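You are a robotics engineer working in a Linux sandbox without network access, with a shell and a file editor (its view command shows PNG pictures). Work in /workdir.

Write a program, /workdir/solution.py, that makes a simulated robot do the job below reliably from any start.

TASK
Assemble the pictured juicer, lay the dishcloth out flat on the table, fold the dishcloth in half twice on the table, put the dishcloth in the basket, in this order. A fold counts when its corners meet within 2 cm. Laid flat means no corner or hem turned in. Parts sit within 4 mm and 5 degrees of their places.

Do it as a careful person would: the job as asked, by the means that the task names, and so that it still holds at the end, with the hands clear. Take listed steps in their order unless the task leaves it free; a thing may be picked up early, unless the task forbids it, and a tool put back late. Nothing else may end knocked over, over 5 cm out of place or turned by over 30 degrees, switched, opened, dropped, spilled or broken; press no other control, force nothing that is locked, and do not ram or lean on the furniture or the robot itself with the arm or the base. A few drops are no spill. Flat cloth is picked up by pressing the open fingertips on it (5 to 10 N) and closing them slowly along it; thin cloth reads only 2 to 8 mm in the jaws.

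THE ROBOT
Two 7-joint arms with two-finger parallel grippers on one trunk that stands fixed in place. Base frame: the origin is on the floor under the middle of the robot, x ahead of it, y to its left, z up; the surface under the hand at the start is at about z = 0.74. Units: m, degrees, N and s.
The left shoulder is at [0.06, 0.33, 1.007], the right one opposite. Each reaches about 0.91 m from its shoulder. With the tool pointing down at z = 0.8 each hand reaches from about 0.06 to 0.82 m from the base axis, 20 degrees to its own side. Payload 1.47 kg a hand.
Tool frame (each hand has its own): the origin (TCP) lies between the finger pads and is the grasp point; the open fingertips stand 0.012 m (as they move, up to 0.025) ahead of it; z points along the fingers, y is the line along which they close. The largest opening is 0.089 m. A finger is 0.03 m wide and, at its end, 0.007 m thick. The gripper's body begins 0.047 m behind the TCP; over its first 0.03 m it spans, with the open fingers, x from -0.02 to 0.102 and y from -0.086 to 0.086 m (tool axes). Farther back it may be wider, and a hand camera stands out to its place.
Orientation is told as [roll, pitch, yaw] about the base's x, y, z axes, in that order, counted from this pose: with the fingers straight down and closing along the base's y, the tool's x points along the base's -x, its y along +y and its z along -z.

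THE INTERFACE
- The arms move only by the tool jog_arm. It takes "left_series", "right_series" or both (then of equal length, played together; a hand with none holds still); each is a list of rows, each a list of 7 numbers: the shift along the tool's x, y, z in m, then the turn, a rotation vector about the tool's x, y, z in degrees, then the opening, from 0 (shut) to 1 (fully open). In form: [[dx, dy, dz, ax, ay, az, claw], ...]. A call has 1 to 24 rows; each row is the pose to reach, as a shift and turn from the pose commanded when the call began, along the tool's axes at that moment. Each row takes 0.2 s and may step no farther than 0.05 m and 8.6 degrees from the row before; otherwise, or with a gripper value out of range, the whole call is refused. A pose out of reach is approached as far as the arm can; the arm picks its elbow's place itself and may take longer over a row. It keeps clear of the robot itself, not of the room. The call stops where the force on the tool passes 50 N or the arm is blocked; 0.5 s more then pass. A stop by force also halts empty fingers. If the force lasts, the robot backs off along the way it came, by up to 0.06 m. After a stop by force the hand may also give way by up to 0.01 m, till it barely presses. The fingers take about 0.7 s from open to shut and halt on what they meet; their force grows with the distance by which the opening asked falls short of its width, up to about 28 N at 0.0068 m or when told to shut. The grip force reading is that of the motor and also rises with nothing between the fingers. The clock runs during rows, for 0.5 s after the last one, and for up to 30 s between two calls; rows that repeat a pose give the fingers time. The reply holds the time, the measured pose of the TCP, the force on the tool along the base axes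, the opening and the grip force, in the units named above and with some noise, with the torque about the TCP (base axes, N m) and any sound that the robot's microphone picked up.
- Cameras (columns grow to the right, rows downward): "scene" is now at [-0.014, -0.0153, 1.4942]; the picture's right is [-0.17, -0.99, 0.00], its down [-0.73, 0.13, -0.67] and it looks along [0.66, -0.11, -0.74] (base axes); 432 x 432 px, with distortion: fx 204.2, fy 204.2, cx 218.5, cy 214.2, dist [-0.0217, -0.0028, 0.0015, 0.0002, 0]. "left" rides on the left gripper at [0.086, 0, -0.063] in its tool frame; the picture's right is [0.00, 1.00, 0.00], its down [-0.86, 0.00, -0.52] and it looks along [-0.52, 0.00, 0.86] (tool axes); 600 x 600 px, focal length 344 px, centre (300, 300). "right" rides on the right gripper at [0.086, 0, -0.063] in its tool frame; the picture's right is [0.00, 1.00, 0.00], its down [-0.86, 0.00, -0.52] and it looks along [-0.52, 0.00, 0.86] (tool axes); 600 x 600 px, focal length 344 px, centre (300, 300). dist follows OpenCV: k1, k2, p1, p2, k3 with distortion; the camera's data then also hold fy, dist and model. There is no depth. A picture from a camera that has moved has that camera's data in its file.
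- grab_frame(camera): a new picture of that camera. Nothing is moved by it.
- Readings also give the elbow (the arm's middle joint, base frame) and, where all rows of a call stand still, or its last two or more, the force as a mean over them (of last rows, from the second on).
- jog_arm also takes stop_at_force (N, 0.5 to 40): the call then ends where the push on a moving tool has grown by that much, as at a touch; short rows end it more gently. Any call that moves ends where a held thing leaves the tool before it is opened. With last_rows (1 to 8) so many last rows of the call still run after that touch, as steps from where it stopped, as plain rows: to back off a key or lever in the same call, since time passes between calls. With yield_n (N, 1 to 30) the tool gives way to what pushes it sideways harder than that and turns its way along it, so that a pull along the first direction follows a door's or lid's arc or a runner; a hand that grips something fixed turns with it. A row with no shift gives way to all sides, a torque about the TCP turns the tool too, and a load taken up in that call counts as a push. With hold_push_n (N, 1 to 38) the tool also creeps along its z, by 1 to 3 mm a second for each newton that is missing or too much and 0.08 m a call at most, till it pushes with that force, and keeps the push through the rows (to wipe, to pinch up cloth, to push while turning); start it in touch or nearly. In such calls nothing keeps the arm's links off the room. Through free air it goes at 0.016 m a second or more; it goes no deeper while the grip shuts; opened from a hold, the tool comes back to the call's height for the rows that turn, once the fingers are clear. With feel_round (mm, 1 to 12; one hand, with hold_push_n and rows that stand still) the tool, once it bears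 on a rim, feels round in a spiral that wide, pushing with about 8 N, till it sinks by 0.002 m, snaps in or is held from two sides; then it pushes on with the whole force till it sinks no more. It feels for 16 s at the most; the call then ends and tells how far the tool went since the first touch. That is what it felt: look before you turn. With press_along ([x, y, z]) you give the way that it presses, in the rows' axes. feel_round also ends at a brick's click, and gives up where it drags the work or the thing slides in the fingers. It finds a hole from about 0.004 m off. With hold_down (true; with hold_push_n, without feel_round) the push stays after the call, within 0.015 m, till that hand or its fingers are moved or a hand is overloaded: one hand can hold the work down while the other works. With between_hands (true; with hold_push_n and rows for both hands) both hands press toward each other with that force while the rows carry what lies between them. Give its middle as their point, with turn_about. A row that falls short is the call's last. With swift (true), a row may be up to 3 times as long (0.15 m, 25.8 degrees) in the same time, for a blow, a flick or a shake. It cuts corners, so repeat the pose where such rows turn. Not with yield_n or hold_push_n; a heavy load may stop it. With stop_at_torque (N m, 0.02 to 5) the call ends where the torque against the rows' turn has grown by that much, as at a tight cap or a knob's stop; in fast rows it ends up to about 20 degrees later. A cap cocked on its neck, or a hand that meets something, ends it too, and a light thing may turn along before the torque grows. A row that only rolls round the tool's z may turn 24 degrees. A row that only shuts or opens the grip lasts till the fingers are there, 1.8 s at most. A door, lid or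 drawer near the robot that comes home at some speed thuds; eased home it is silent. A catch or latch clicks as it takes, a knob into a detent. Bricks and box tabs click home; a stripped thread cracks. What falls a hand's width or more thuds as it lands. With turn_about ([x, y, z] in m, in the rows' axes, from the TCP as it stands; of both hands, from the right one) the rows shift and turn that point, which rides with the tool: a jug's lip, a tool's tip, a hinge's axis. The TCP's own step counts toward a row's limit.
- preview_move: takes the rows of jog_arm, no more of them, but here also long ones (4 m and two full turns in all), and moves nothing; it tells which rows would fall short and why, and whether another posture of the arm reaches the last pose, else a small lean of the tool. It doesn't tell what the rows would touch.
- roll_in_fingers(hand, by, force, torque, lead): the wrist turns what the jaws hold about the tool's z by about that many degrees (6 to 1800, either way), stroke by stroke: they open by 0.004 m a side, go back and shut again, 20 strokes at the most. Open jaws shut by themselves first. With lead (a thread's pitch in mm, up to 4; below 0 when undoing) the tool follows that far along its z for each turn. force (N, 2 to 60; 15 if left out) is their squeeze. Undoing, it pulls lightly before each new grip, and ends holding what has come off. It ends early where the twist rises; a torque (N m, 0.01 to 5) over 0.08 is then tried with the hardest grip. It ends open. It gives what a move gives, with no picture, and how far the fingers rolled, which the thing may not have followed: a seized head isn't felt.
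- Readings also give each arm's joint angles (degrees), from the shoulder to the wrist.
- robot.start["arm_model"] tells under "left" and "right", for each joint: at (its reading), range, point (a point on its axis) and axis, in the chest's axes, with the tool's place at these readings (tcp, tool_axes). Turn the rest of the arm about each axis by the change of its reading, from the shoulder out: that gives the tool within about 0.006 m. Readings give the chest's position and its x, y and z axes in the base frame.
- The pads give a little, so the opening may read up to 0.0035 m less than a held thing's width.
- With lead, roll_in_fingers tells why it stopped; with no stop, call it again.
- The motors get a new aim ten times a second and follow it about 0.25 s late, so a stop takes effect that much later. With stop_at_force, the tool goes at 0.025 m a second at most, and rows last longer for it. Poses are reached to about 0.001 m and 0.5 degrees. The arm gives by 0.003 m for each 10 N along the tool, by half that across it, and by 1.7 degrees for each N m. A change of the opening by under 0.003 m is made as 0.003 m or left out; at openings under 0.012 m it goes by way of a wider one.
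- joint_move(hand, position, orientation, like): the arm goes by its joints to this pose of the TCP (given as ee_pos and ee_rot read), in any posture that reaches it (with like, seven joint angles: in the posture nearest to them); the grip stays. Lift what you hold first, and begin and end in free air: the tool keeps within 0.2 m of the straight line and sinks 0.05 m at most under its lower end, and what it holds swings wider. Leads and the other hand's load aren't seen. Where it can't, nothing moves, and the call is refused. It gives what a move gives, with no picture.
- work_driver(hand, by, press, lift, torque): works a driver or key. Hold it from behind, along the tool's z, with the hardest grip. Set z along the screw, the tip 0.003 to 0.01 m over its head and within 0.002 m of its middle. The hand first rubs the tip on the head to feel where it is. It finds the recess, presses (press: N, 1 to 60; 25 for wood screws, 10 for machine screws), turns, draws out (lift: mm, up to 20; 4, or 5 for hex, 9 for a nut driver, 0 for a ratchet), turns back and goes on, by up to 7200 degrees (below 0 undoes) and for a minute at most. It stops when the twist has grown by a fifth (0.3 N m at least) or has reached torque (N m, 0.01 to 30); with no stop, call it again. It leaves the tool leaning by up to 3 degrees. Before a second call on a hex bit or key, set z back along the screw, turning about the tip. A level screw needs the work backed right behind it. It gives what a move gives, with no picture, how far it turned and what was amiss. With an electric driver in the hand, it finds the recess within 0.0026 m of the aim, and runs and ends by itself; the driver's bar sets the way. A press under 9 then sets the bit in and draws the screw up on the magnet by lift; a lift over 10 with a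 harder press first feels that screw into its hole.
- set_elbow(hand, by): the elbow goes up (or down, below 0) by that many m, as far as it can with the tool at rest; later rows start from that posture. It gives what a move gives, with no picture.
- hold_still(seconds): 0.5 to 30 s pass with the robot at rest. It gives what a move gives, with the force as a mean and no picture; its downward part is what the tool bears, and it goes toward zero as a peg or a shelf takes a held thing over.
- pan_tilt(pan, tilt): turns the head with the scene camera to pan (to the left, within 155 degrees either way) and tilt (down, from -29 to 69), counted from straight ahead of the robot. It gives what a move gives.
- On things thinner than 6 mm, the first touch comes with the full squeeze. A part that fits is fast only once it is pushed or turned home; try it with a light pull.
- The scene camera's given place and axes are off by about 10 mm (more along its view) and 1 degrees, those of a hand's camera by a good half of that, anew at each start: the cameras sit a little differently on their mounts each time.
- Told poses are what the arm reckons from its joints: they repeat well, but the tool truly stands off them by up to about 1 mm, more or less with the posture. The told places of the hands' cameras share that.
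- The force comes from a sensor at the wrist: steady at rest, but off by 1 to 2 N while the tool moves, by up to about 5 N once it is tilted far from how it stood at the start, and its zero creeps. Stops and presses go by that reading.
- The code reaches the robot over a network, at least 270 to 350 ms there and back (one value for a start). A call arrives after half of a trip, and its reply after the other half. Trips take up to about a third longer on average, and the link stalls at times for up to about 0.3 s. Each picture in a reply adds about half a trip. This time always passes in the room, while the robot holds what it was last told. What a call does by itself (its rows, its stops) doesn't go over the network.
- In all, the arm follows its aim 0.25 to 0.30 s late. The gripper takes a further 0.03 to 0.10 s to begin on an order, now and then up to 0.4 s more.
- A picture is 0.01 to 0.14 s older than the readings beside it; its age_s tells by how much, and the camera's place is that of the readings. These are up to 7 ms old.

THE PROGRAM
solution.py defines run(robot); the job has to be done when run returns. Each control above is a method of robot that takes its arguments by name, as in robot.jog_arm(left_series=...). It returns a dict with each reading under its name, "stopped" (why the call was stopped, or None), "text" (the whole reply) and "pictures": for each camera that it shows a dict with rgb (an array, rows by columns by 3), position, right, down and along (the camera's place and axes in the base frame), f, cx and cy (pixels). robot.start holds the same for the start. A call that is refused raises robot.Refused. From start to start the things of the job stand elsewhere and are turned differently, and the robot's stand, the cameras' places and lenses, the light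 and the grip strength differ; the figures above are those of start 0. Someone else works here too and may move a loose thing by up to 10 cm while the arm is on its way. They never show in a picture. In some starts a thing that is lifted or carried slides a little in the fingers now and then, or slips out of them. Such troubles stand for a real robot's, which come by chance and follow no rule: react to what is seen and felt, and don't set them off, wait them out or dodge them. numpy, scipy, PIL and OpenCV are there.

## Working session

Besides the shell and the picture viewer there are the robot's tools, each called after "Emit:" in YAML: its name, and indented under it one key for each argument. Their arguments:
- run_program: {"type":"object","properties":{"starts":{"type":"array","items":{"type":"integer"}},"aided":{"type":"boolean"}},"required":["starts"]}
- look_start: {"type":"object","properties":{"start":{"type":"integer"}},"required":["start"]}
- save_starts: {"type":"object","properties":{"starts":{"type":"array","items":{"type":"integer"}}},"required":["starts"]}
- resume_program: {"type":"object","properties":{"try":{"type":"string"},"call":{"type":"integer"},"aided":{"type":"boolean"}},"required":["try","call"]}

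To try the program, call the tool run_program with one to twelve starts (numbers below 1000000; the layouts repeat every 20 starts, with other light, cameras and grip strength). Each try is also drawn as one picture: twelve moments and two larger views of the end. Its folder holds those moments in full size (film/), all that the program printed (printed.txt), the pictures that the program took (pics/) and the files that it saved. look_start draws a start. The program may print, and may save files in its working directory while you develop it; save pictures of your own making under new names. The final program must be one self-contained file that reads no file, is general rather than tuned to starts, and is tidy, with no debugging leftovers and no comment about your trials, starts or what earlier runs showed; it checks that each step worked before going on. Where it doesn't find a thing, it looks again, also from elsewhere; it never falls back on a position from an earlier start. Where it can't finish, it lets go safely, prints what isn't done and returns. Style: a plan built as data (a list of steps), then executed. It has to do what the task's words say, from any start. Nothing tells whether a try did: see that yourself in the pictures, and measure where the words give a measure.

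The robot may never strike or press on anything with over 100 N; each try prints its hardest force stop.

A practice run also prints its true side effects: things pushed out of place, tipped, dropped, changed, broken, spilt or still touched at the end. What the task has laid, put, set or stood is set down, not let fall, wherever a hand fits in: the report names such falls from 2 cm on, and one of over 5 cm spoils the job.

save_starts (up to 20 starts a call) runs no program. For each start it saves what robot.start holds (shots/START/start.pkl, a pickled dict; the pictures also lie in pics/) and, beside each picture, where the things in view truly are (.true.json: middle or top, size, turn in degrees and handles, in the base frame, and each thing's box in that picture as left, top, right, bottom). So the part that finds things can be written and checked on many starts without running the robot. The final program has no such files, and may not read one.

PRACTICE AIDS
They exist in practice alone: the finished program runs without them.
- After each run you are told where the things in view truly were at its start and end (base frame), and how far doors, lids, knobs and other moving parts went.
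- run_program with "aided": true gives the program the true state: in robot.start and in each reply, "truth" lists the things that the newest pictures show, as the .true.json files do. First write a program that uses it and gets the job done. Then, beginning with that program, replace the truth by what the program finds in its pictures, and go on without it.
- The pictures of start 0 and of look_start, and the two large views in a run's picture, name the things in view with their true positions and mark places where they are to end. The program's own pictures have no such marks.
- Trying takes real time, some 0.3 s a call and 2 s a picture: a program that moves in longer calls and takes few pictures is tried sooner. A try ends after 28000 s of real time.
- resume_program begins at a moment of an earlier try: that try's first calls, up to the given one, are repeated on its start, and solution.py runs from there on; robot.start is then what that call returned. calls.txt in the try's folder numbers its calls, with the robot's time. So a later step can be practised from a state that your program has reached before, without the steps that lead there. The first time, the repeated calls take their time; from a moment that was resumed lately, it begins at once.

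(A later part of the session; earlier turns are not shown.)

View /workdir/v/m.png

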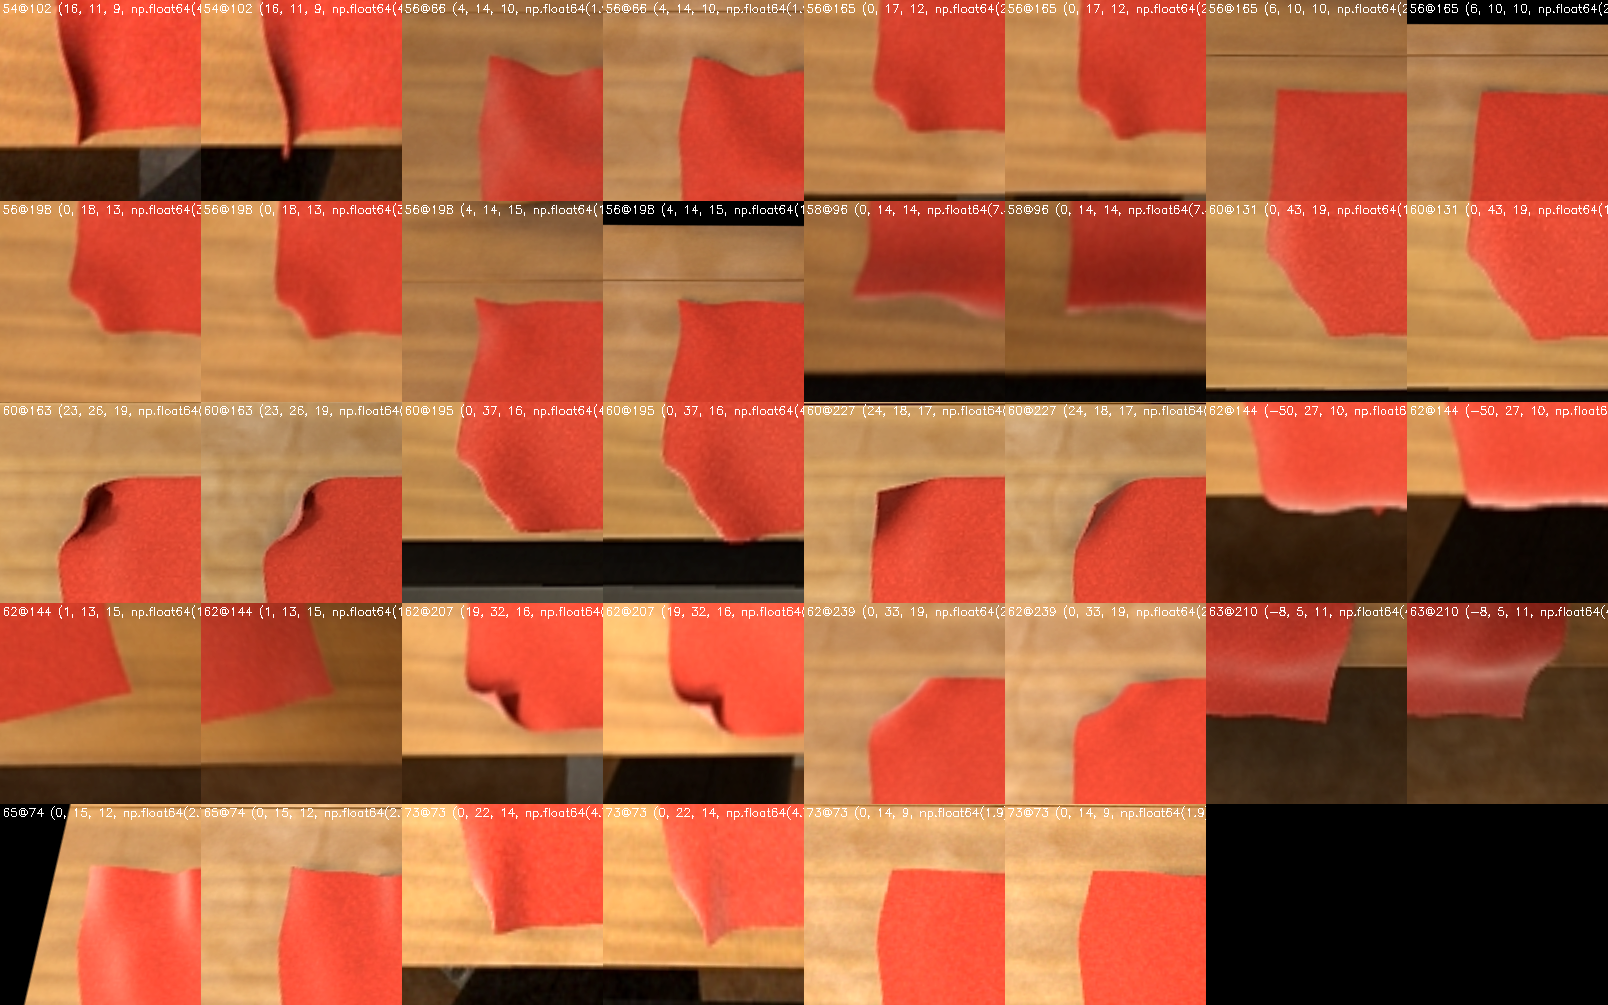

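```bash
cd /workdir; wc -l src/*.py; cat dev/build.sh; cat dev/x3.py; cat dev/hook.py; cat src/f_plan.py
```

```text
  509 src/a_base.py
  166 src/b_parts.py
  315 src/c_juicer.py
  248 src/d_outline.py
  573 src/e_cloth.py
   56 src/f_plan.py
 1867 total
#!/bin/bash
# build.sh [experiment file]: with a file, a practice build; without, the final program
cd /workdir
if [ -n "$1" ]; then cat src/*.py dev/hook.py "$1" > solution.py; else cat src/*.py | grep -v '^ *log(' > solution.py; fi
python3 -m py_compile solution.py && rm -rf __pycache__
def experiment(robot):
    global SETBACKS
    SETBACKS = 1; SNAP.append('right')
    b = Body(robot); J = real_juicer(robot, b); C = Cloth(b, J)
    shake = C.shake_out; rounds = []
    def limited(*a):
        rounds.append(1)
        if len(rounds) > 6: raise RuntimeError('rounds')
        shake(*a)
    C.shake_out = limited
    print(execute(make_plan(b, J, C)[9:], C.put_down), len(rounds))


# ---- practice-only logging ----
import pickle, time, traceback, sys
np.set_printoptions(precision=4, suppress=True, linewidth=200)
LOG = open("log.txt", "w", buffering=1)
NAMES={'stand':'juicer stand','cup':'juice cup','strainer':'pip strainer','sieve':'pulp sieve','lime cone':'lime cone','lemon cone':'lemon cone','dome':'dust dome','grip':'dome grip'}
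def log(*a): print(' '.join(map(str,a)).replace('np.float64','').replace('array','').replace('Sighting',''), file=LOG)
class Spy:
    def __init__(s, robot):
        s._r = robot; s.start = robot.start; s.Refused = robot.Refused; s.n = 0; s.truth = {}; s.t = 0; s.hist=[]; s.t0=time.time(); s.note(robot.start)
    def note(s, r):
        for t in r.get('truth') or []: s.truth[t['name']] = t
        if r.get('truth'): s.hist.append((s.n, r['truth'], {k:v for k,v in r.items() if k.endswith(('ee_pos','ee_rot','width','time_s'))}))
    def __getattr__(s, name):
        f = getattr(s._r, name)
        def call(**kw):
            keep_state(s.n)
            try: r = f(**kw)
            except s.Refused as e:
                s.n += 1; log(f'  #{s.n} {name} REFUSED', e); raise
            s.n += 1; s.note(r); s.t = r.get('time_s', s.t)
            if name == 'grab_frame': log(f'  #{s.n} pic', kw['camera']); return r
            hs = [h for h in HANDS if h + '_series' in kw or kw.get('hand') == h] or ['left']
            o = {k: v for k, v in kw.items() if k not in ('left_series', 'right_series', 'position', 'orientation', 'like', 'hand', 'press_along')}
            extra = [l.replace('out of reach, approached as far as the arm can', 'OOR') for l in r['text'].split('\n') if not l.startswith(('left_', 'right_', 'time_s', 'chest', 'head', 'truth')) and l.strip() and 'stops so far' not in l and 'all rows' not in l.lower() and 'joints allow' not in l]
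            log(f'  #{s.n} {s.t} {name[:5]}', len(kw.get(hs[0] + '_series', [])), o or '', *[f"{h[0]} {r[h+'_ee_pos']} {r[h+'_ee_rot']} F{r.get(h+'_mean force', r[h+'_wrist_force'])} w{r[h+'_grip_width']}" for h in hs], 'STOP ' + r['stopped'].split('; the commanded')[0].replace('the force on the tool changed by as much as was asked','force') if r['stopped'] else '', ' | '.join(l for l in extra if not (r['stopped'] and l[:15] in r['stopped']))[:300], {k:v for k,v in r.items() if k not in s.start and k not in ('truth','stopped','text') and 'mean' not in k and 'allow' not in k and 'stopped' not in k and 'reach' not in k and k not in ('heard','stops so far')} or '')
            return r
        return call
    def foot(s, part):
        t = s.truth.get(NAMES[part.name])
        if not t: return None
        c = np.array([*t['centre'][:2], t['foot_top_z'][0]])
        if part.name == 'cup': c[:2] -= 0.018 * toward(t['yaw'])
        return c, t['tilt'], t['yaw']
real_run = run
def run(robot):
    global SPY
    SPY = Spy(robot)
    try: experiment(SPY)
    except Exception:
        log(traceback.format_exc()); print(traceback.format_exc().strip().split('\n')[-1][:200])
    finally:
        keep_state(SPY.n); pickle.dump(STATES, open('states.pkl', 'wb'))
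        pickle.dump(SPY.hist, open('truth.pkl', 'wb'))
        if BODIES: pickle.dump(BODIES[0].cameras, open('cameras.pkl', 'wb'))
        log('wall', round(time.time() - SPY.t0), 'sim', SPY.t)
BODIES = []
_init = Body.__init__
def _init2(self, robot): _init(self, robot); BODIES.append(self)
Body.__init__ = _init2
def _cloth(s):
    t = s.truth.get('dishcloth')
    return t and ('CLOTH', t['own_corners'], t['lies_open'], t['top_z'])
def _outline(s, o):
    return ('OUT area %.4f whole %d size %.3f %.3f' % (o.area, o.whole, *o.size), [(*np.round(c.place, 3).tolist(), round(float(c.quality), 2)) for c in o.corners], s.cloth())
Spy.cloth, Spy.outline = _cloth, _outline
def fake_juicer(robot, b):
    J = Juicer(b); t = robot.truth['juicer stand']
    J.seen[STAND] = Sighting(np.r_[t['centre'][:2], TABLE]); J.level = lambda: 0.973
    return J
STANDS = [[0.383, -0.042], [0.458, 0.15], [0.43, 0.047], [0.431, 0.0], [0.409, 0.132], [0.329, 0.007], [0.442, -0.045], [0.309, -0.029], [0.386, 0.048], [0.295, 0.149], [0.317, 0.143], [0.308, -0.037], [0.337, -0.003], [0.338, 0.189], [0.407, -0.016], [0.445, 0.125], [0.491, 0.149], [0.384, 0.125], [0.344, 0.033], [0.413, 0.077]]
def layout_index(robot):
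    return int(np.argmin(np.linalg.norm(np.array(STANDS) - robot.truth['juicer stand']['centre'][:2], axis=1)))
def real_juicer(robot, b):
    J = Juicer(b); J.search(); J.true_up(); J.level = lambda: 0.973
    return J
STATES = {}; LIVE = {}
def _track(cls):
    init = cls.__init__
    def init2(self, *a): init(self, *a); LIVE[cls.__name__] = self
    cls.__init__ = init2
for _c in (Body, Juicer, Cloth): _track(_c)
def _plain(v):
    if isinstance(v, dict): return ('dict', [(_plain(k), _plain(x)) for k, x in v.items()])
    if isinstance(v, (list, tuple)): return (type(v).__name__, [_plain(x) for x in v])
    if isinstance(v, Part): return ('part', v.name)
    if isinstance(v, (Arm, Sighting, Outline, Corner, Basket, Pinch, Hem)): return ('obj', type(v).__name__, _plain(dict(v.__dict__)))
    return ('raw', v)
def _live(v):
    if v[0] == 'dict': return {_live(k): _live(x) for k, x in v[1]}
    if v[0] in ('list', 'tuple'): return {'list': list, 'tuple': tuple}[v[0]](map(_live, v[1]))
    if v[0] == 'part': return next(p for p in PARTS if p.name == v[1])
    if v[0] == 'obj': o = object.__new__(globals()[v[1]]); o.__dict__.update(_live(v[2])); return o
    return v[1]
def keep_state(n):
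    STATES[n] = pickle.dumps({k: _plain({a: x for a, x in o.__dict__.items() if not callable(x) and a not in ('robot', 'body', 'juicer', 'views', 'level', 'reading')}) for k, o in LIVE.items()})
def restored(robot):
    import base64, zlib
    n, blob = pickle.loads(zlib.decompress(base64.b64decode(STATE))); st = pickle.loads(blob); robot.n = n
    b, J, C = (object.__new__(c) for c in (Body, Juicer, Cloth))
    for o in (b, J, C): o.__dict__.update(_live(st[type(o).__name__])); LIVE[type(o).__name__] = o
    b.robot, b.reading, J.body, J.views, C.body, C.juicer = robot, robot.start, b, [], b, J
    if len(J.stack) < 8: J.level = lambda: 0.973
    BODIES.append(b)
    return b, J, C
SNAP = []
def _snap(s):
    for cam in SNAP: s.grab_frame(camera=cam)
Spy.snap = _snap
def true_corners(): return np.array(SPY.truth['dishcloth']['own_corners'])
def try_pinch(b, C, hand, spot, inward, yaw, inner, opening, lean, force, steps=12):
    yaw = yaw + wrap(bearing(across(inward)) - yaw, 180)
    tool = tips_at(spot + (inner - opening / 2) * inward, TABLE + 0.0006, yaw, lean * inward, opening)
    b.move(hand, np.r_[shifted(tool, z=0.04), opening], shifted(tool, z=0.012), step=0.02, wait=1)
    shares = np.r_[np.zeros(7), np.linspace(0, 1, steps)]
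    C.rub(hand, b.aim[hand], np.outer(shares, opening / 2 * inward), opening * (1 - shares), force)
    lifted = shifted(tool, opening / 2 * inward, 0.012)
    for _ in range(2):
        if not b.move(hand, np.r_[lifted, 0], wait=1): break
    C.pinches[hand] = Pinch(tips_at(spot + (inner - PINCH_OPENING / 2) * inward, TABLE, yaw, (0, 0), PINCH_OPENING), inward, spot)
    return lifted


# ---------------------------------------------------------------- the plan

SPREAD = "lay the dishcloth out flat"
SETBACKS = 5


@dataclass(frozen=True)
class Step:
    """An action that raises Trouble unless it has worked, and the step to go back to in that case."""
    goal: str
    action: Callable
    back_to: str = ""


def make_plan(body, juicer, cloth):
    return [
        Step("find the juicer's parts", juicer.search),
        Step("true up the left camera", juicer.true_up),
        *(Step(f"fit the {fitting.part.name}", partial(juicer.fit, fitting)) for fitting in FITTINGS),
        Step("find the dishcloth and the basket", cloth.search),
        Step(SPREAD, cloth.spread),
        Step("fold the dishcloth once", cloth.fold_lengthwise, back_to=SPREAD),
        Step("fold the dishcloth again", cloth.fold_across, back_to=SPREAD),
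        Step("put the dishcloth in the basket", cloth.stow, back_to=SPREAD),
        Step("take the hands clear", partial(body.park, "right")),
    ]


def execute(plan, let_go):
    """Work through the steps; tell which are not done."""
    goals, count, setbacks = [step.goal for step in plan], 0, 0
    while count < len(plan):
        step = plan[count]
        try:
            log("STEP", step.goal)
            step.action()
            count += 1
        except Trouble as trouble:
            print(f"could not {step.goal}: {trouble}")
            log("TROUBLE", trouble)
            let_go()
            setbacks += 1
            if setbacks > SETBACKS:
                break
            count = goals.index(step.back_to or step.goal)
    return goals[count:]


def run(robot):
    body = Body(robot)
    juicer = Juicer(body)
    cloth = Cloth(body, juicer)
    undone = execute(make_plan(body, juicer, cloth), cloth.put_down)
    print("not done: " + "; ".join(undone) if undone else "done")
```

```bash
cd /workdir; cat src/a_base.py
```

```text
"""Assemble the juicer, spread the dishcloth, fold it twice and lay it in the basket.

Lengths are in metres and angles in degrees, in the base frame.  A tool pose is the
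vector [x, y, z, lean_x, lean_y, yaw]: the fingers point down, turned by yaw, and then
lean toward the level direction (lean_x, lean_y) by that vector's length.
"""
import itertools
import math
from dataclasses import dataclass, replace
from functools import cached_property, partial
from typing import Callable

import cv2
import numpy as np
from scipy.ndimage import gaussian_filter1d
from scipy.optimize import least_squares, minimize
from scipy.spatial.transform import Rotation

TABLE = 0.74
HIGH = 1.12
FULL_OPENING = 0.0888
FINGER_WIDTH = 0.03
HANDS = ("left", "right")
UP = np.array([0.0, 0.0, 1.0])
FINGERS_DOWN = np.diag([-1.0, 1.0, -1.0])
CAMERA_PLACE = np.array([0.086, 0.0, -0.063])
CAMERA_PITCH = 31.1
CAMERA_AXES = np.array([[0, -0.856, -0.517], [1, 0, 0], [0, -0.517, 0.856]])
WRIST_REACH = (0.16, 0.637)
EXTRA_LEANS = sorted(range(-45, 64, 3), key=abs)


class Trouble(Exception):
    """A step has not worked."""


# ---------------------------------------------------------------- geometry

def length(vector):
    return float(np.linalg.norm(vector))


def unit(vector):
    return np.asarray(vector, float) / (length(vector) + 1e-12)


def toward(angle):
    return np.array([math.cos(math.radians(angle)), math.sin(math.radians(angle))])


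def bearing(vector):
    return math.degrees(math.atan2(vector[1], vector[0]))


def across(vector):
    """A level vector turned to the left by a right angle."""
    return np.array([-vector[1], vector[0]])


def wrap(angle, span=360.0):
    return (angle + span / 2) % span - span / 2


def turn(vector):
    return Rotation.from_rotvec(np.radians(vector)).as_matrix()


def pose(xy, z, yaw, lean=(0.0, 0.0)):
    return np.array([xy[0], xy[1], z, lean[0], lean[1], yaw], float)


def shifted(start, xy=(0.0, 0.0), z=0.0):
    return start + pose(xy, z, 0.0)


def at_height(start, z):
    return shifted(start, z=z - start[2])


def axes_of(tool):
    """The tool's x, y and z as columns."""
    return turn([tool[4], -tool[3], 0.0]) @ turn(UP * tool[5]) @ FINGERS_DOWN


def pose_of(position, axes):
    lean = unit(axes[:2, 2]) * math.degrees(math.acos(np.clip(-axes[2, 2], -1, 1)))
    upright = turn([-lean[1], lean[0], 0.0]) @ axes
    return pose(position, position[2], bearing(-upright[:, 0]), lean)


def tip_ahead(opening):
    """How far the fingertips stand ahead of the tool's origin."""
    return float(np.interp(opening, [0, 0.036, 0.058, 0.075, FULL_OPENING],
                           [0.0257, 0.025, 0.0215, 0.017, 0.012]))


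def finger_points(opening):
    """Points on the outside of each finger, in the tool's axes."""
    return np.array([[(x * FINGER_WIDTH / 2, side * (opening / 2 + thick), tip_ahead(opening) - back)
                      for x in (-1, 0, 1)
                      for back, thick in ((0, 0), (0, 0.007), (0.02, 0.012), (0.04, 0.024), (0.059, 0.042),
                                          (0.059, 0))] for side in (-1, 1)])


def tips_at(xy, z, yaw, lean=(0.0, 0.0), opening=0.0):
    """The tool pose that puts the middle between the fingertips at this place."""
    tool = pose(xy, z, yaw, lean)
    tool[:3] -= tip_ahead(opening) * axes_of(tool)[:, 2]
    return tool


def viewpoint(target, distance, yaw, slant=0.0):
    """The tool pose whose camera looks at a point, this far slanted from the vertical."""
    tool = pose(target, target[2], yaw, toward(yaw) * (slant - CAMERA_PITCH))
    tool[:3] -= axes_of(tool) @ (CAMERA_PLACE + distance * CAMERA_AXES[:, 2])
    return tool


# ---------------------------------------------------------------- pictures

def ramp(value, low, high):
    return np.clip((value - low) / (high - low), 0, 1)


class View:
    """A picture, with its camera's place corrected by the fitted mount."""

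    def __init__(self, picture, mount=np.zeros(6), cast=(0.0, 0.0), opening=FULL_OPENING):
        told = np.column_stack([picture["right"], picture["down"], picture["along"]])
        self.place = picture["position"] + told @ mount[:3]
        self.axes = told @ turn(mount[3:])
        self.focal = np.array([picture["f"], picture.get("fy", picture["f"])])
        self.centre = np.array([picture["cx"], picture["cy"]]) - 0.5
        self.rgb = np.ascontiguousarray(picture["rgb"])
        self.cast = cast
        self.fingers = picture["position"] + (finger_points(opening) - CAMERA_PLACE) @ CAMERA_AXES @ told.T
        if picture.get("dist") is not None:
            lens = np.diag([*self.focal, 1.0])
            lens[:2, 2] = self.centre
            self.rgb = cv2.undistort(self.rgb, lens, np.array(picture["dist"], float))

    def pixels(self, points):
        seen = (points - self.place) @ self.axes
        return seen[..., :2] / np.maximum(seen[..., 2:], 1e-3) * self.focal + self.centre

    def rays(self, pixels):
        flat = (np.asarray(pixels, float) - self.centre) / self.focal
        return np.concatenate([flat, np.ones_like(flat[..., :1])], -1) @ self.axes.T

    def sample(self, image, points):
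        """The values of an image of this view where the points appear, zero outside."""
        pixels = self.pixels(points).astype(np.float32)
        values = cv2.remap(image, pixels.reshape(-1, *pixels.shape[-2:]), None, cv2.INTER_LINEAR)
        return values.reshape(pixels.shape[:-1] + image.shape[2:])

    @cached_property
    def light(self):
        return np.log(cv2.GaussianBlur(self.rgb.astype(np.float32), (0, 0), 0.8) + 6)

    @cached_property
    def edges(self):
        return edge_field(self.light, 0.04)

    @cached_property
    def unhidden(self):
        """One where the room shows, zero on the fingers and the gripper's body."""
        hidden = np.zeros(self.rgb.shape[:2], np.float32)
        hidden[-50:] = 1
        for finger in self.pixels(self.fingers).astype(np.int32):
            cv2.fillConvexPoly(hidden, cv2.convexHull(finger), 1)
        return 1 - cv2.dilate(hidden, np.ones((25, 25)))

    @cached_property
    def tint(self):
        """Red over green and green over blue, as logarithms, without the colour cast."""
        red, green, blue = cv2.split(self.light)
        return red - green - self.cast[0], green - blue - self.cast[1]

    @cached_property
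    def colours(self):
        """For each colour, how surely each pixel has it."""
        warm, gold = self.tint
        lit = ramp(self.light.max(2), 3.3, 3.7)
        ranges = {
            "green": ramp(warm, 0.05, -0.08) * ramp(gold, 0.2, 0.35),
            "yellow": ramp(warm, 0.0, 0.08) * ramp(gold - 1.43 * warm, 0.25, 0.5),
            "orange": ramp(warm, 0.5, 0.62) * ramp(gold - 0.5 * warm, -0.1, 0.05),
            "red": ramp(warm - gold, 0.1, 0.34),
            "wicker": ramp(gold - warm, 0.2, 0.36) * ramp(warm, 0.12, 0.22),
            "pale": ramp(np.hypot(warm - 0.08, gold - 0.14), 0.3, 0.2),
            "wood": ramp(np.hypot(warm - 0.4, gold - 0.57), 0.3, 0.2),
        }
        return {name: (share * lit).astype(np.float32) for name, share in ranges.items()}


def edge_field(light, faint):
    """Cosine and sine of twice the edges' normal angle, weighted by their distinctness."""
    gx = cv2.Sobel(light, cv2.CV_32F, 1, 0, scale=0.125)
    gy = cv2.Sobel(light, cv2.CV_32F, 0, 1, scale=0.125)
    xx, yy, xy = (gx * gx).sum(2), (gy * gy).sum(2), (gx * gy).sum(2)
    size = np.sqrt(xx + yy) + 1e-6
    return np.dstack([xx - yy, 2 * xy]) / (size * (size + faint))[..., None]


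def colour_cast(pictures):
    """How far the camera shifts the tint of the wooden top."""
    tints = np.concatenate([np.dstack(View(picture).tint)[:360:4, ::4].reshape(-1, 2) for picture in pictures])
    wood = tints[(tints[:, 0] > 0.18) & (tints[:, 0] < 0.6) & (tints[:, 1] > 0.32)]
    return tuple(float(shift) for shift in np.median(wood, 0) - (0.42, 0.6))


def fit_mount(pictures):
    """The shift and turn of a hand's camera that make the rays of common features meet."""
    views = [View(picture) for picture in pictures]
    sift, features = cv2.SIFT_create(nfeatures=1500, contrastThreshold=0.02), []
    for view in views:
        grey = cv2.cvtColor(view.rgb, cv2.COLOR_RGB2GRAY)
        lit = cv2.erode((cv2.blur(grey, (5, 5)) > 30).astype(np.uint8), np.ones((9, 9), np.uint8))
        keys, marks = sift.detectAndCompute(grey, lit)
        if len(keys) > 10:
            rays = view.rays(np.array([key.pt for key in keys]) - 0.25) @ view.axes
            features.append((view, rays, np.sqrt(marks / marks.sum(1, keepdims=True))))
    pairs = [((a[0].place, b[0].place), (a[0].axes, b[0].axes), (a[1][m.queryIdx], b[1][m.trainIdx]))
             for a, b in itertools.combinations(features, 2)
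             for m, second in cv2.BFMatcher().knnMatch(a[2], b[2], k=2)
             if m.distance < 0.8 * second.distance]
    if len(pairs) < 60:
        raise Trouble("the camera shows too little to be calibrated")
    places, axes, rays = (np.array(column) for column in zip(*pairs))

    def meet(mount):
        origin = places + axes @ mount[:3]
        way = np.einsum("npab,npb->npa", axes @ turn(mount[3:]), rays)
        base, normal = origin[:, 1] - origin[:, 0], np.cross(way[:, 0], way[:, 1])
        size = np.linalg.norm(normal, axis=1) + 1e-9
        depth = (np.cross(base, way[:, 1]) * normal).sum(1) / size ** 2
        return (base * normal).sum(1) / size, origin[:, 0, 2] + depth * way[:, 0, 2], size

    mount, spread = np.zeros(6), np.array([0.005] * 3 + [0.6] * 3)
    for gate in (0.025, 0.008, 0.003, 0.0015):
        miss, height, size = meet(mount)
        good = (abs(miss) < gate) & (height > TABLE - 0.04) & (height < TABLE + 0.3) & (size > 0.05)
        mount = least_squares(lambda m: np.r_[meet(m)[0][good], 0.0005 * m / spread], mount,
                              loss="soft_l1", f_scale=gate / 4, x_scale=spread).x
    return mount


class Map:
    """A level grid of points; rows run along x and columns along y."""

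    def __init__(self, centre, half, step):
        self.step = step
        self.origin = np.asarray(centre[:2], float) - half
        counts = np.ceil(2 * np.broadcast_to(half, 2) / step).astype(int) + 1
        self.xy = self.origin + step * np.moveaxis(np.indices(counts), 0, -1)

    def of(self, view, image, z):
        return view.sample(image, np.dstack([self.xy, np.full(self.xy.shape[:2], z)]))

    def peak(self, image):
        return self.xy[np.unravel_index(np.argmax(image), image.shape)]


# ---------------------------------------------------------------- the robot

class Arm:
    """The kinematics of one arm."""

    def __init__(self, start, hand):
        model = start["arm_model"][hand]
        chest, origin = np.array(start["chest axes"]).T, np.array(start["chest position"])
        self.sign = 1 if hand == "left" else -1
        self.angles = np.array(model["at"], float)
        self.low, self.high = np.array(model["range"], float).T
        self.points = np.array(model["point"]) @ chest.T + origin
        self.hinges = np.array([unit(chest @ axis) for axis in model["axis"]])
        self.tcp = chest @ model["tcp"] + origin
        self.axes = Rotation.from_matrix(chest @ np.array(model["tool_axes"]).T).as_matrix()
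        wrist = (self.tcp - self.points[5]) @ self.axes
        self.wrist_back, self.wrist_aside = wrist[2], length(wrist[:2])

    def heading(self, xy):
        return bearing(np.asarray(xy[:2]) - self.points[0, :2])

    def roll(self, tool):
        """How far the wrist is rolled from the middle of its range."""
        return wrap(tool[5] - self.heading(tool) - 180)

    def strain(self, tool):
        """By how much the wrist would be too far from the shoulder, or too near to it."""
        hand = (tool[:3] - self.points[0]) @ axes_of(tool)
        span = math.hypot(hand[2] - self.wrist_back, length(hand[:2]) - self.wrist_aside)
        return max(span - WRIST_REACH[1], WRIST_REACH[0] - span, 0.0)

    def leaning(self, xy, z, yaw, lean=(0.0, 0.0), opening=0.0):
        """The pose with the fingertips at a place, leaning as much more as the reach needs."""
        outward = toward(self.heading(xy))
        tools = [tips_at(xy, z, yaw, lean + extra * outward, opening) for extra in EXTRA_LEANS]
        return min(tools, key=self.strain)

    def nearest(self, tool):
        """The pose itself, or the nearest one toward the shoulder that does not stretch the arm."""
        inward = -0.01 * toward(self.heading(tool))
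        return min((shifted(tool, count * inward) for count in range(20)), key=self.strain)

    def arc(self, start, end):
        """Poses that lead round the shoulder from one pose to another."""
        shoulder, ends = self.points[0, :2], []
        for tool in (start, end):
            ends.append([length(tool[:2] - shoulder), self.heading(tool), *tool[2:5], self.roll(tool)])
        count = 1 + int(abs(ends[1][1] - ends[0][1]) / 25)
        return [pose(shoulder + radius * toward(heading), z, heading + 180 + roll, lean)
                for radius, heading, z, *lean, roll in np.linspace(*ends, count + 1)[1:]]

    def solve(self, tool, margin=2.0, elbow_out=0.0):
        """Joint angles for a pose with the elbow up and this far outward, or None if out of reach."""
        angles = np.array([-self.sign * self.heading(tool), 10, 0, 110, 0, 60,
                           np.clip(self.sign * self.roll(tool), -165, 165)], float)
        angles += elbow_out * np.array([-300, 200, 350, 0, -200, 0, 0])
        wanted, outward = axes_of(tool), np.r_[toward(self.heading(tool) + 90 * self.sign), 0]
        for count in range(70):
            axes, shift, points, hinges = np.eye(3), np.zeros(3), [], []
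            for point, hinge, step in zip(self.points, self.hinges,
                                          turn(self.hinges * (angles - self.angles)[:, None])):
                points.append(axes @ point + shift)
                hinges.append(axes @ hinge)
                axes = axes @ step
                shift = points[-1] - axes @ point
            tcp = axes @ self.tcp + shift
            twist = Rotation.from_matrix(wanted @ (axes @ self.axes).T).as_rotvec()
            miss = np.r_[tool[:3] - tcp, 0.3 * twist]
            if count > 12 and length(miss) < 5e-4:
                return angles
            jacobian = np.vstack([np.cross(hinges, tcp - np.array(points)).T, 0.3 * np.array(hinges).T])
            inverse = jacobian.T @ np.linalg.inv(jacobian @ jacobian.T + 4e-4 * np.eye(6))
            change = np.degrees(inverse @ miss)
            if count < 40:
                wish = -angles * [0, 0, 0.3, 0, 0.1, 0, 0]
                if elbow_out:
                    sway = np.cross(hinges[:3], points[3] - np.array(points[:3])) @ outward
                    wish = np.r_[1500 * sway * (elbow_out - outward @ (points[3] - points[0])), np.zeros(4)]
                change += (np.eye(7) - inverse @ jacobian) @ wish
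            change *= min(1, 17 / (abs(change).max() + 1e-9))
            angles = np.clip(angles + change, self.low + margin, self.high - margin)
        return None


class Body:
    """The robot, moved by poses in the base frame."""

    def __init__(self, robot):
        self.robot, self.reading = robot, robot.start
        self.arms = {hand: Arm(robot.start, hand) for hand in HANDS}
        self.opening = {hand: self.width(hand) for hand in HANDS}
        self.aim = {hand: self.tool(hand) for hand in HANDS}
        self.cameras = {}

    def tool(self, hand):
        """The measured pose, with its yaw counted along the wrist's range."""
        arm = self.arms[hand]
        axes = Rotation.from_euler("xyz", self.reading[hand + "_ee_rot"], degrees=True).as_matrix()
        tool = pose_of(np.array(self.reading[hand + "_ee_pos"], float), axes @ FINGERS_DOWN)
        rough = arm.heading(tool) + 180 + arm.sign * self.reading[hand + "_joint angles"][6]
        tool[5] = rough + wrap(tool[5] - rough)
        return tool

    def width(self, hand):
        return self.reading[hand + "_grip_width"]

    def force(self, hand):
        return np.array(self.reading.get(hand + "_mean force", self.reading[hand + "_wrist_force"]))

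    def heard_click(self):
        return any(sound in str(self.reading.get("heard")) for sound in ("snap", "click"))

    def reaches(self, hand, *tools):
        arm = self.arms[hand]
        return all(abs(arm.roll(tool)) < 165 and arm.solve(tool, 4.0) is not None for tool in tools)

    def rows(self, ways, step):
        """Cut the ways into rows that the hands play together."""
        rows = {hand: [np.r_[self.aim[hand], self.opening[hand]]] for hand in ways}
        for goals in zip(*ways.values()):
            spans = {}
            for hand, goal in zip(ways, goals):
                arm, last = self.arms[hand], rows[hand][-1]
                span = np.r_[goal, last[6]][:7] - last
                span[5] = wrap(span[5])
                if abs(span[5]) > 20:
                    span[5] = arm.heading(goal) + 180 + arm.roll(goal) - last[5]
                spans[hand] = span
            count = max(math.ceil(max(length(span[:3]) / step, (length(span[3:5]) + abs(span[5])) / 8.4, 1))
                        for span in spans.values())
            for hand, span in spans.items():
                rows[hand] += list(np.linspace(rows[hand][-1], rows[hand][-1] + span, count + 1)[1:])
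        return {hand: series[1:] for hand, series in rows.items()}

    def follow(self, ways, step=0.04, wait=0, **options):
        """Lead the hands through equally many poses each; tell whether they were stopped.

        A seventh number in a pose is the opening to reach with it.
        """
        rows = {hand: series + series[-1:] * wait for hand, series in self.rows(ways, step).items()}
        for first in range(0, max(map(len, rows.values())), 24):
            series = {}
            for hand in ways:
                base, axes = self.aim[hand], axes_of(self.aim[hand])
                series[hand + "_series"] = [
                    [*((row[:3] - base[:3]) @ axes).tolist(),
                     *Rotation.from_matrix(axes.T @ axes_of(row)).as_rotvec(degrees=True).tolist(),
                     float(np.clip(row[6] / FULL_OPENING, 0, 1))] for row in rows[hand][first:first + 24]]
            self.reading = self.robot.jog_arm(**series, **options)
            for hand in ways:
                self.note_end(hand, rows[hand][first:first + 24], options)
            if self.halted():
                break
        return self.halted()

    def halted(self):
        return bool(self.reading["stopped"]) or "out of reach" in self.reading["text"]

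    def note_end(self, hand, rows, options=()):
        """Keep track of the commanded pose, which the next call's rows count from."""
        tool, end = self.tool(hand), rows[-1].copy()
        if self.halted():
            way = np.array([np.r_[self.aim[hand], self.opening[hand]], *rows])
            way = np.linspace(way[:-1], way[1:], 50, axis=1).reshape(-1, 7)[::-1]
            end = way[np.argmin(np.linalg.norm((way[:, :6] - tool) * [1, 1, 1, 0.001, 0.001, 0.001], axis=1))]
        unloaded = tool[:3] - 0.0003 * self.force(hand) * (length(self.force(hand)) > 3)
        if "feel_round" in options:
            end[:3] = unloaded
        elif "hold_push_n" in options:
            along = axes_of(self.aim[hand]) @ options.get("press_along", UP)
            end[:3] += along * (along @ (unloaded - end[:3]))
        if length(end[:3] - unloaded) > 0.004 or length(end[3:6] - tool[3:]) > 3:
            end[:6] = np.r_[unloaded, tool[3:]]
        self.aim[hand], self.opening[hand] = end[:6], end[6]

    def move(self, hand, *goals, **options):
        return self.follow({hand: goals}, **options)

    def settle(self, hand, goal):
        """Go to a pose in free air and take up what is left of the miss."""
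        self.move(hand, goal, wait=1)
        for _ in range(2):
            miss = self.tool(hand)[:3] - goal[:3]
            if length(miss) < 0.0009:
                break
            self.aim[hand][:3] += 0.7 * miss
            self.move(hand, goal, wait=1)

    def grip(self, hand, opening, rows=1):
        openings = np.linspace(self.opening[hand], opening, rows + 1)[1:]
        self.move(hand, *(np.r_[self.aim[hand], each] for each in openings), wait=2)

    def rise(self, hand, z=HIGH):
        tool = self.aim[hand]
        if tool[2] < z - 0.01:
            self.move(hand, *(self.arms[hand].nearest(at_height(tool, each)) for each in (min(z, tool[2] + 0.05), z)))

    def swing(self, hand, goal, elbow_out=0.0):
        """Go by the joints, high above the table, into the posture with the elbow up."""
        self.rise(hand, min(HIGH, goal[2]))
        angles = self.arms[hand].solve(goal, elbow_out=elbow_out)
        if angles is None:
            raise Trouble(f"the {hand} hand cannot reach a pose")
        told = Rotation.from_matrix(axes_of(goal) @ FINGERS_DOWN).as_euler("xyz", degrees=True)
        try:
            self.reading = self.robot.joint_move(hand=hand, position=goal[:3].tolist(),
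                                                 orientation=told.tolist(), like=angles.tolist())
        except self.robot.Refused:
            self.move(hand, goal)
        else:
            self.aim[hand] = self.tool(hand)
            self.note_end(hand, [np.r_[goal[:5], self.aim[hand][5] + wrap(goal[5] - self.aim[hand][5]),
                                       self.opening[hand]]])

    def travel(self, hand, goal, level, opening=None):
        """Take a hand to a pose by way of a height that clears what is in between."""
        arm = self.arms[hand]
        start, end = (arm.nearest(at_height(tool, max(level, tool[2]))) for tool in (self.aim[hand], goal))
        way = [start, start] if self.aim[hand][2] < level - 0.005 else []
        way += arm.arc(start, end)
        way[-1] = np.r_[end, self.opening[hand] if opening is None else opening]
        if self.move(hand, *way, goal):
            self.swing(hand, arm.nearest(at_height(goal, max(goal[2], level + 0.08))))
            if self.move(hand, np.r_[goal, way[-1][6]]):
                raise Trouble(f"the {hand} hand is held up on its way")

    def park(self, hand):
        self.swing(hand, pose((0.3, 0.55 * self.arms[hand].sign), HIGH, 180))

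    def picture(self, camera):
        return self.robot.grab_frame(camera=camera)["pictures"][camera]

    def look(self, hand):
        return View(self.picture(hand), *self.cameras[hand], self.width(hand))

    def survey(self, hand, viewpoints):
        """Pictures from several poses; the first survey also calibrates the camera."""
        pictures = []
        for tool in viewpoints:
            self.swing(hand, tool)
            if self.opening[hand] < FULL_OPENING - 0.004:
                self.grip(hand, FULL_OPENING)
            pictures.append(self.picture(hand))
        if hand not in self.cameras:
            self.cameras[hand] = fit_mount(pictures), colour_cast(pictures)
        return [View(picture, *self.cameras[hand]) for picture in pictures]
```

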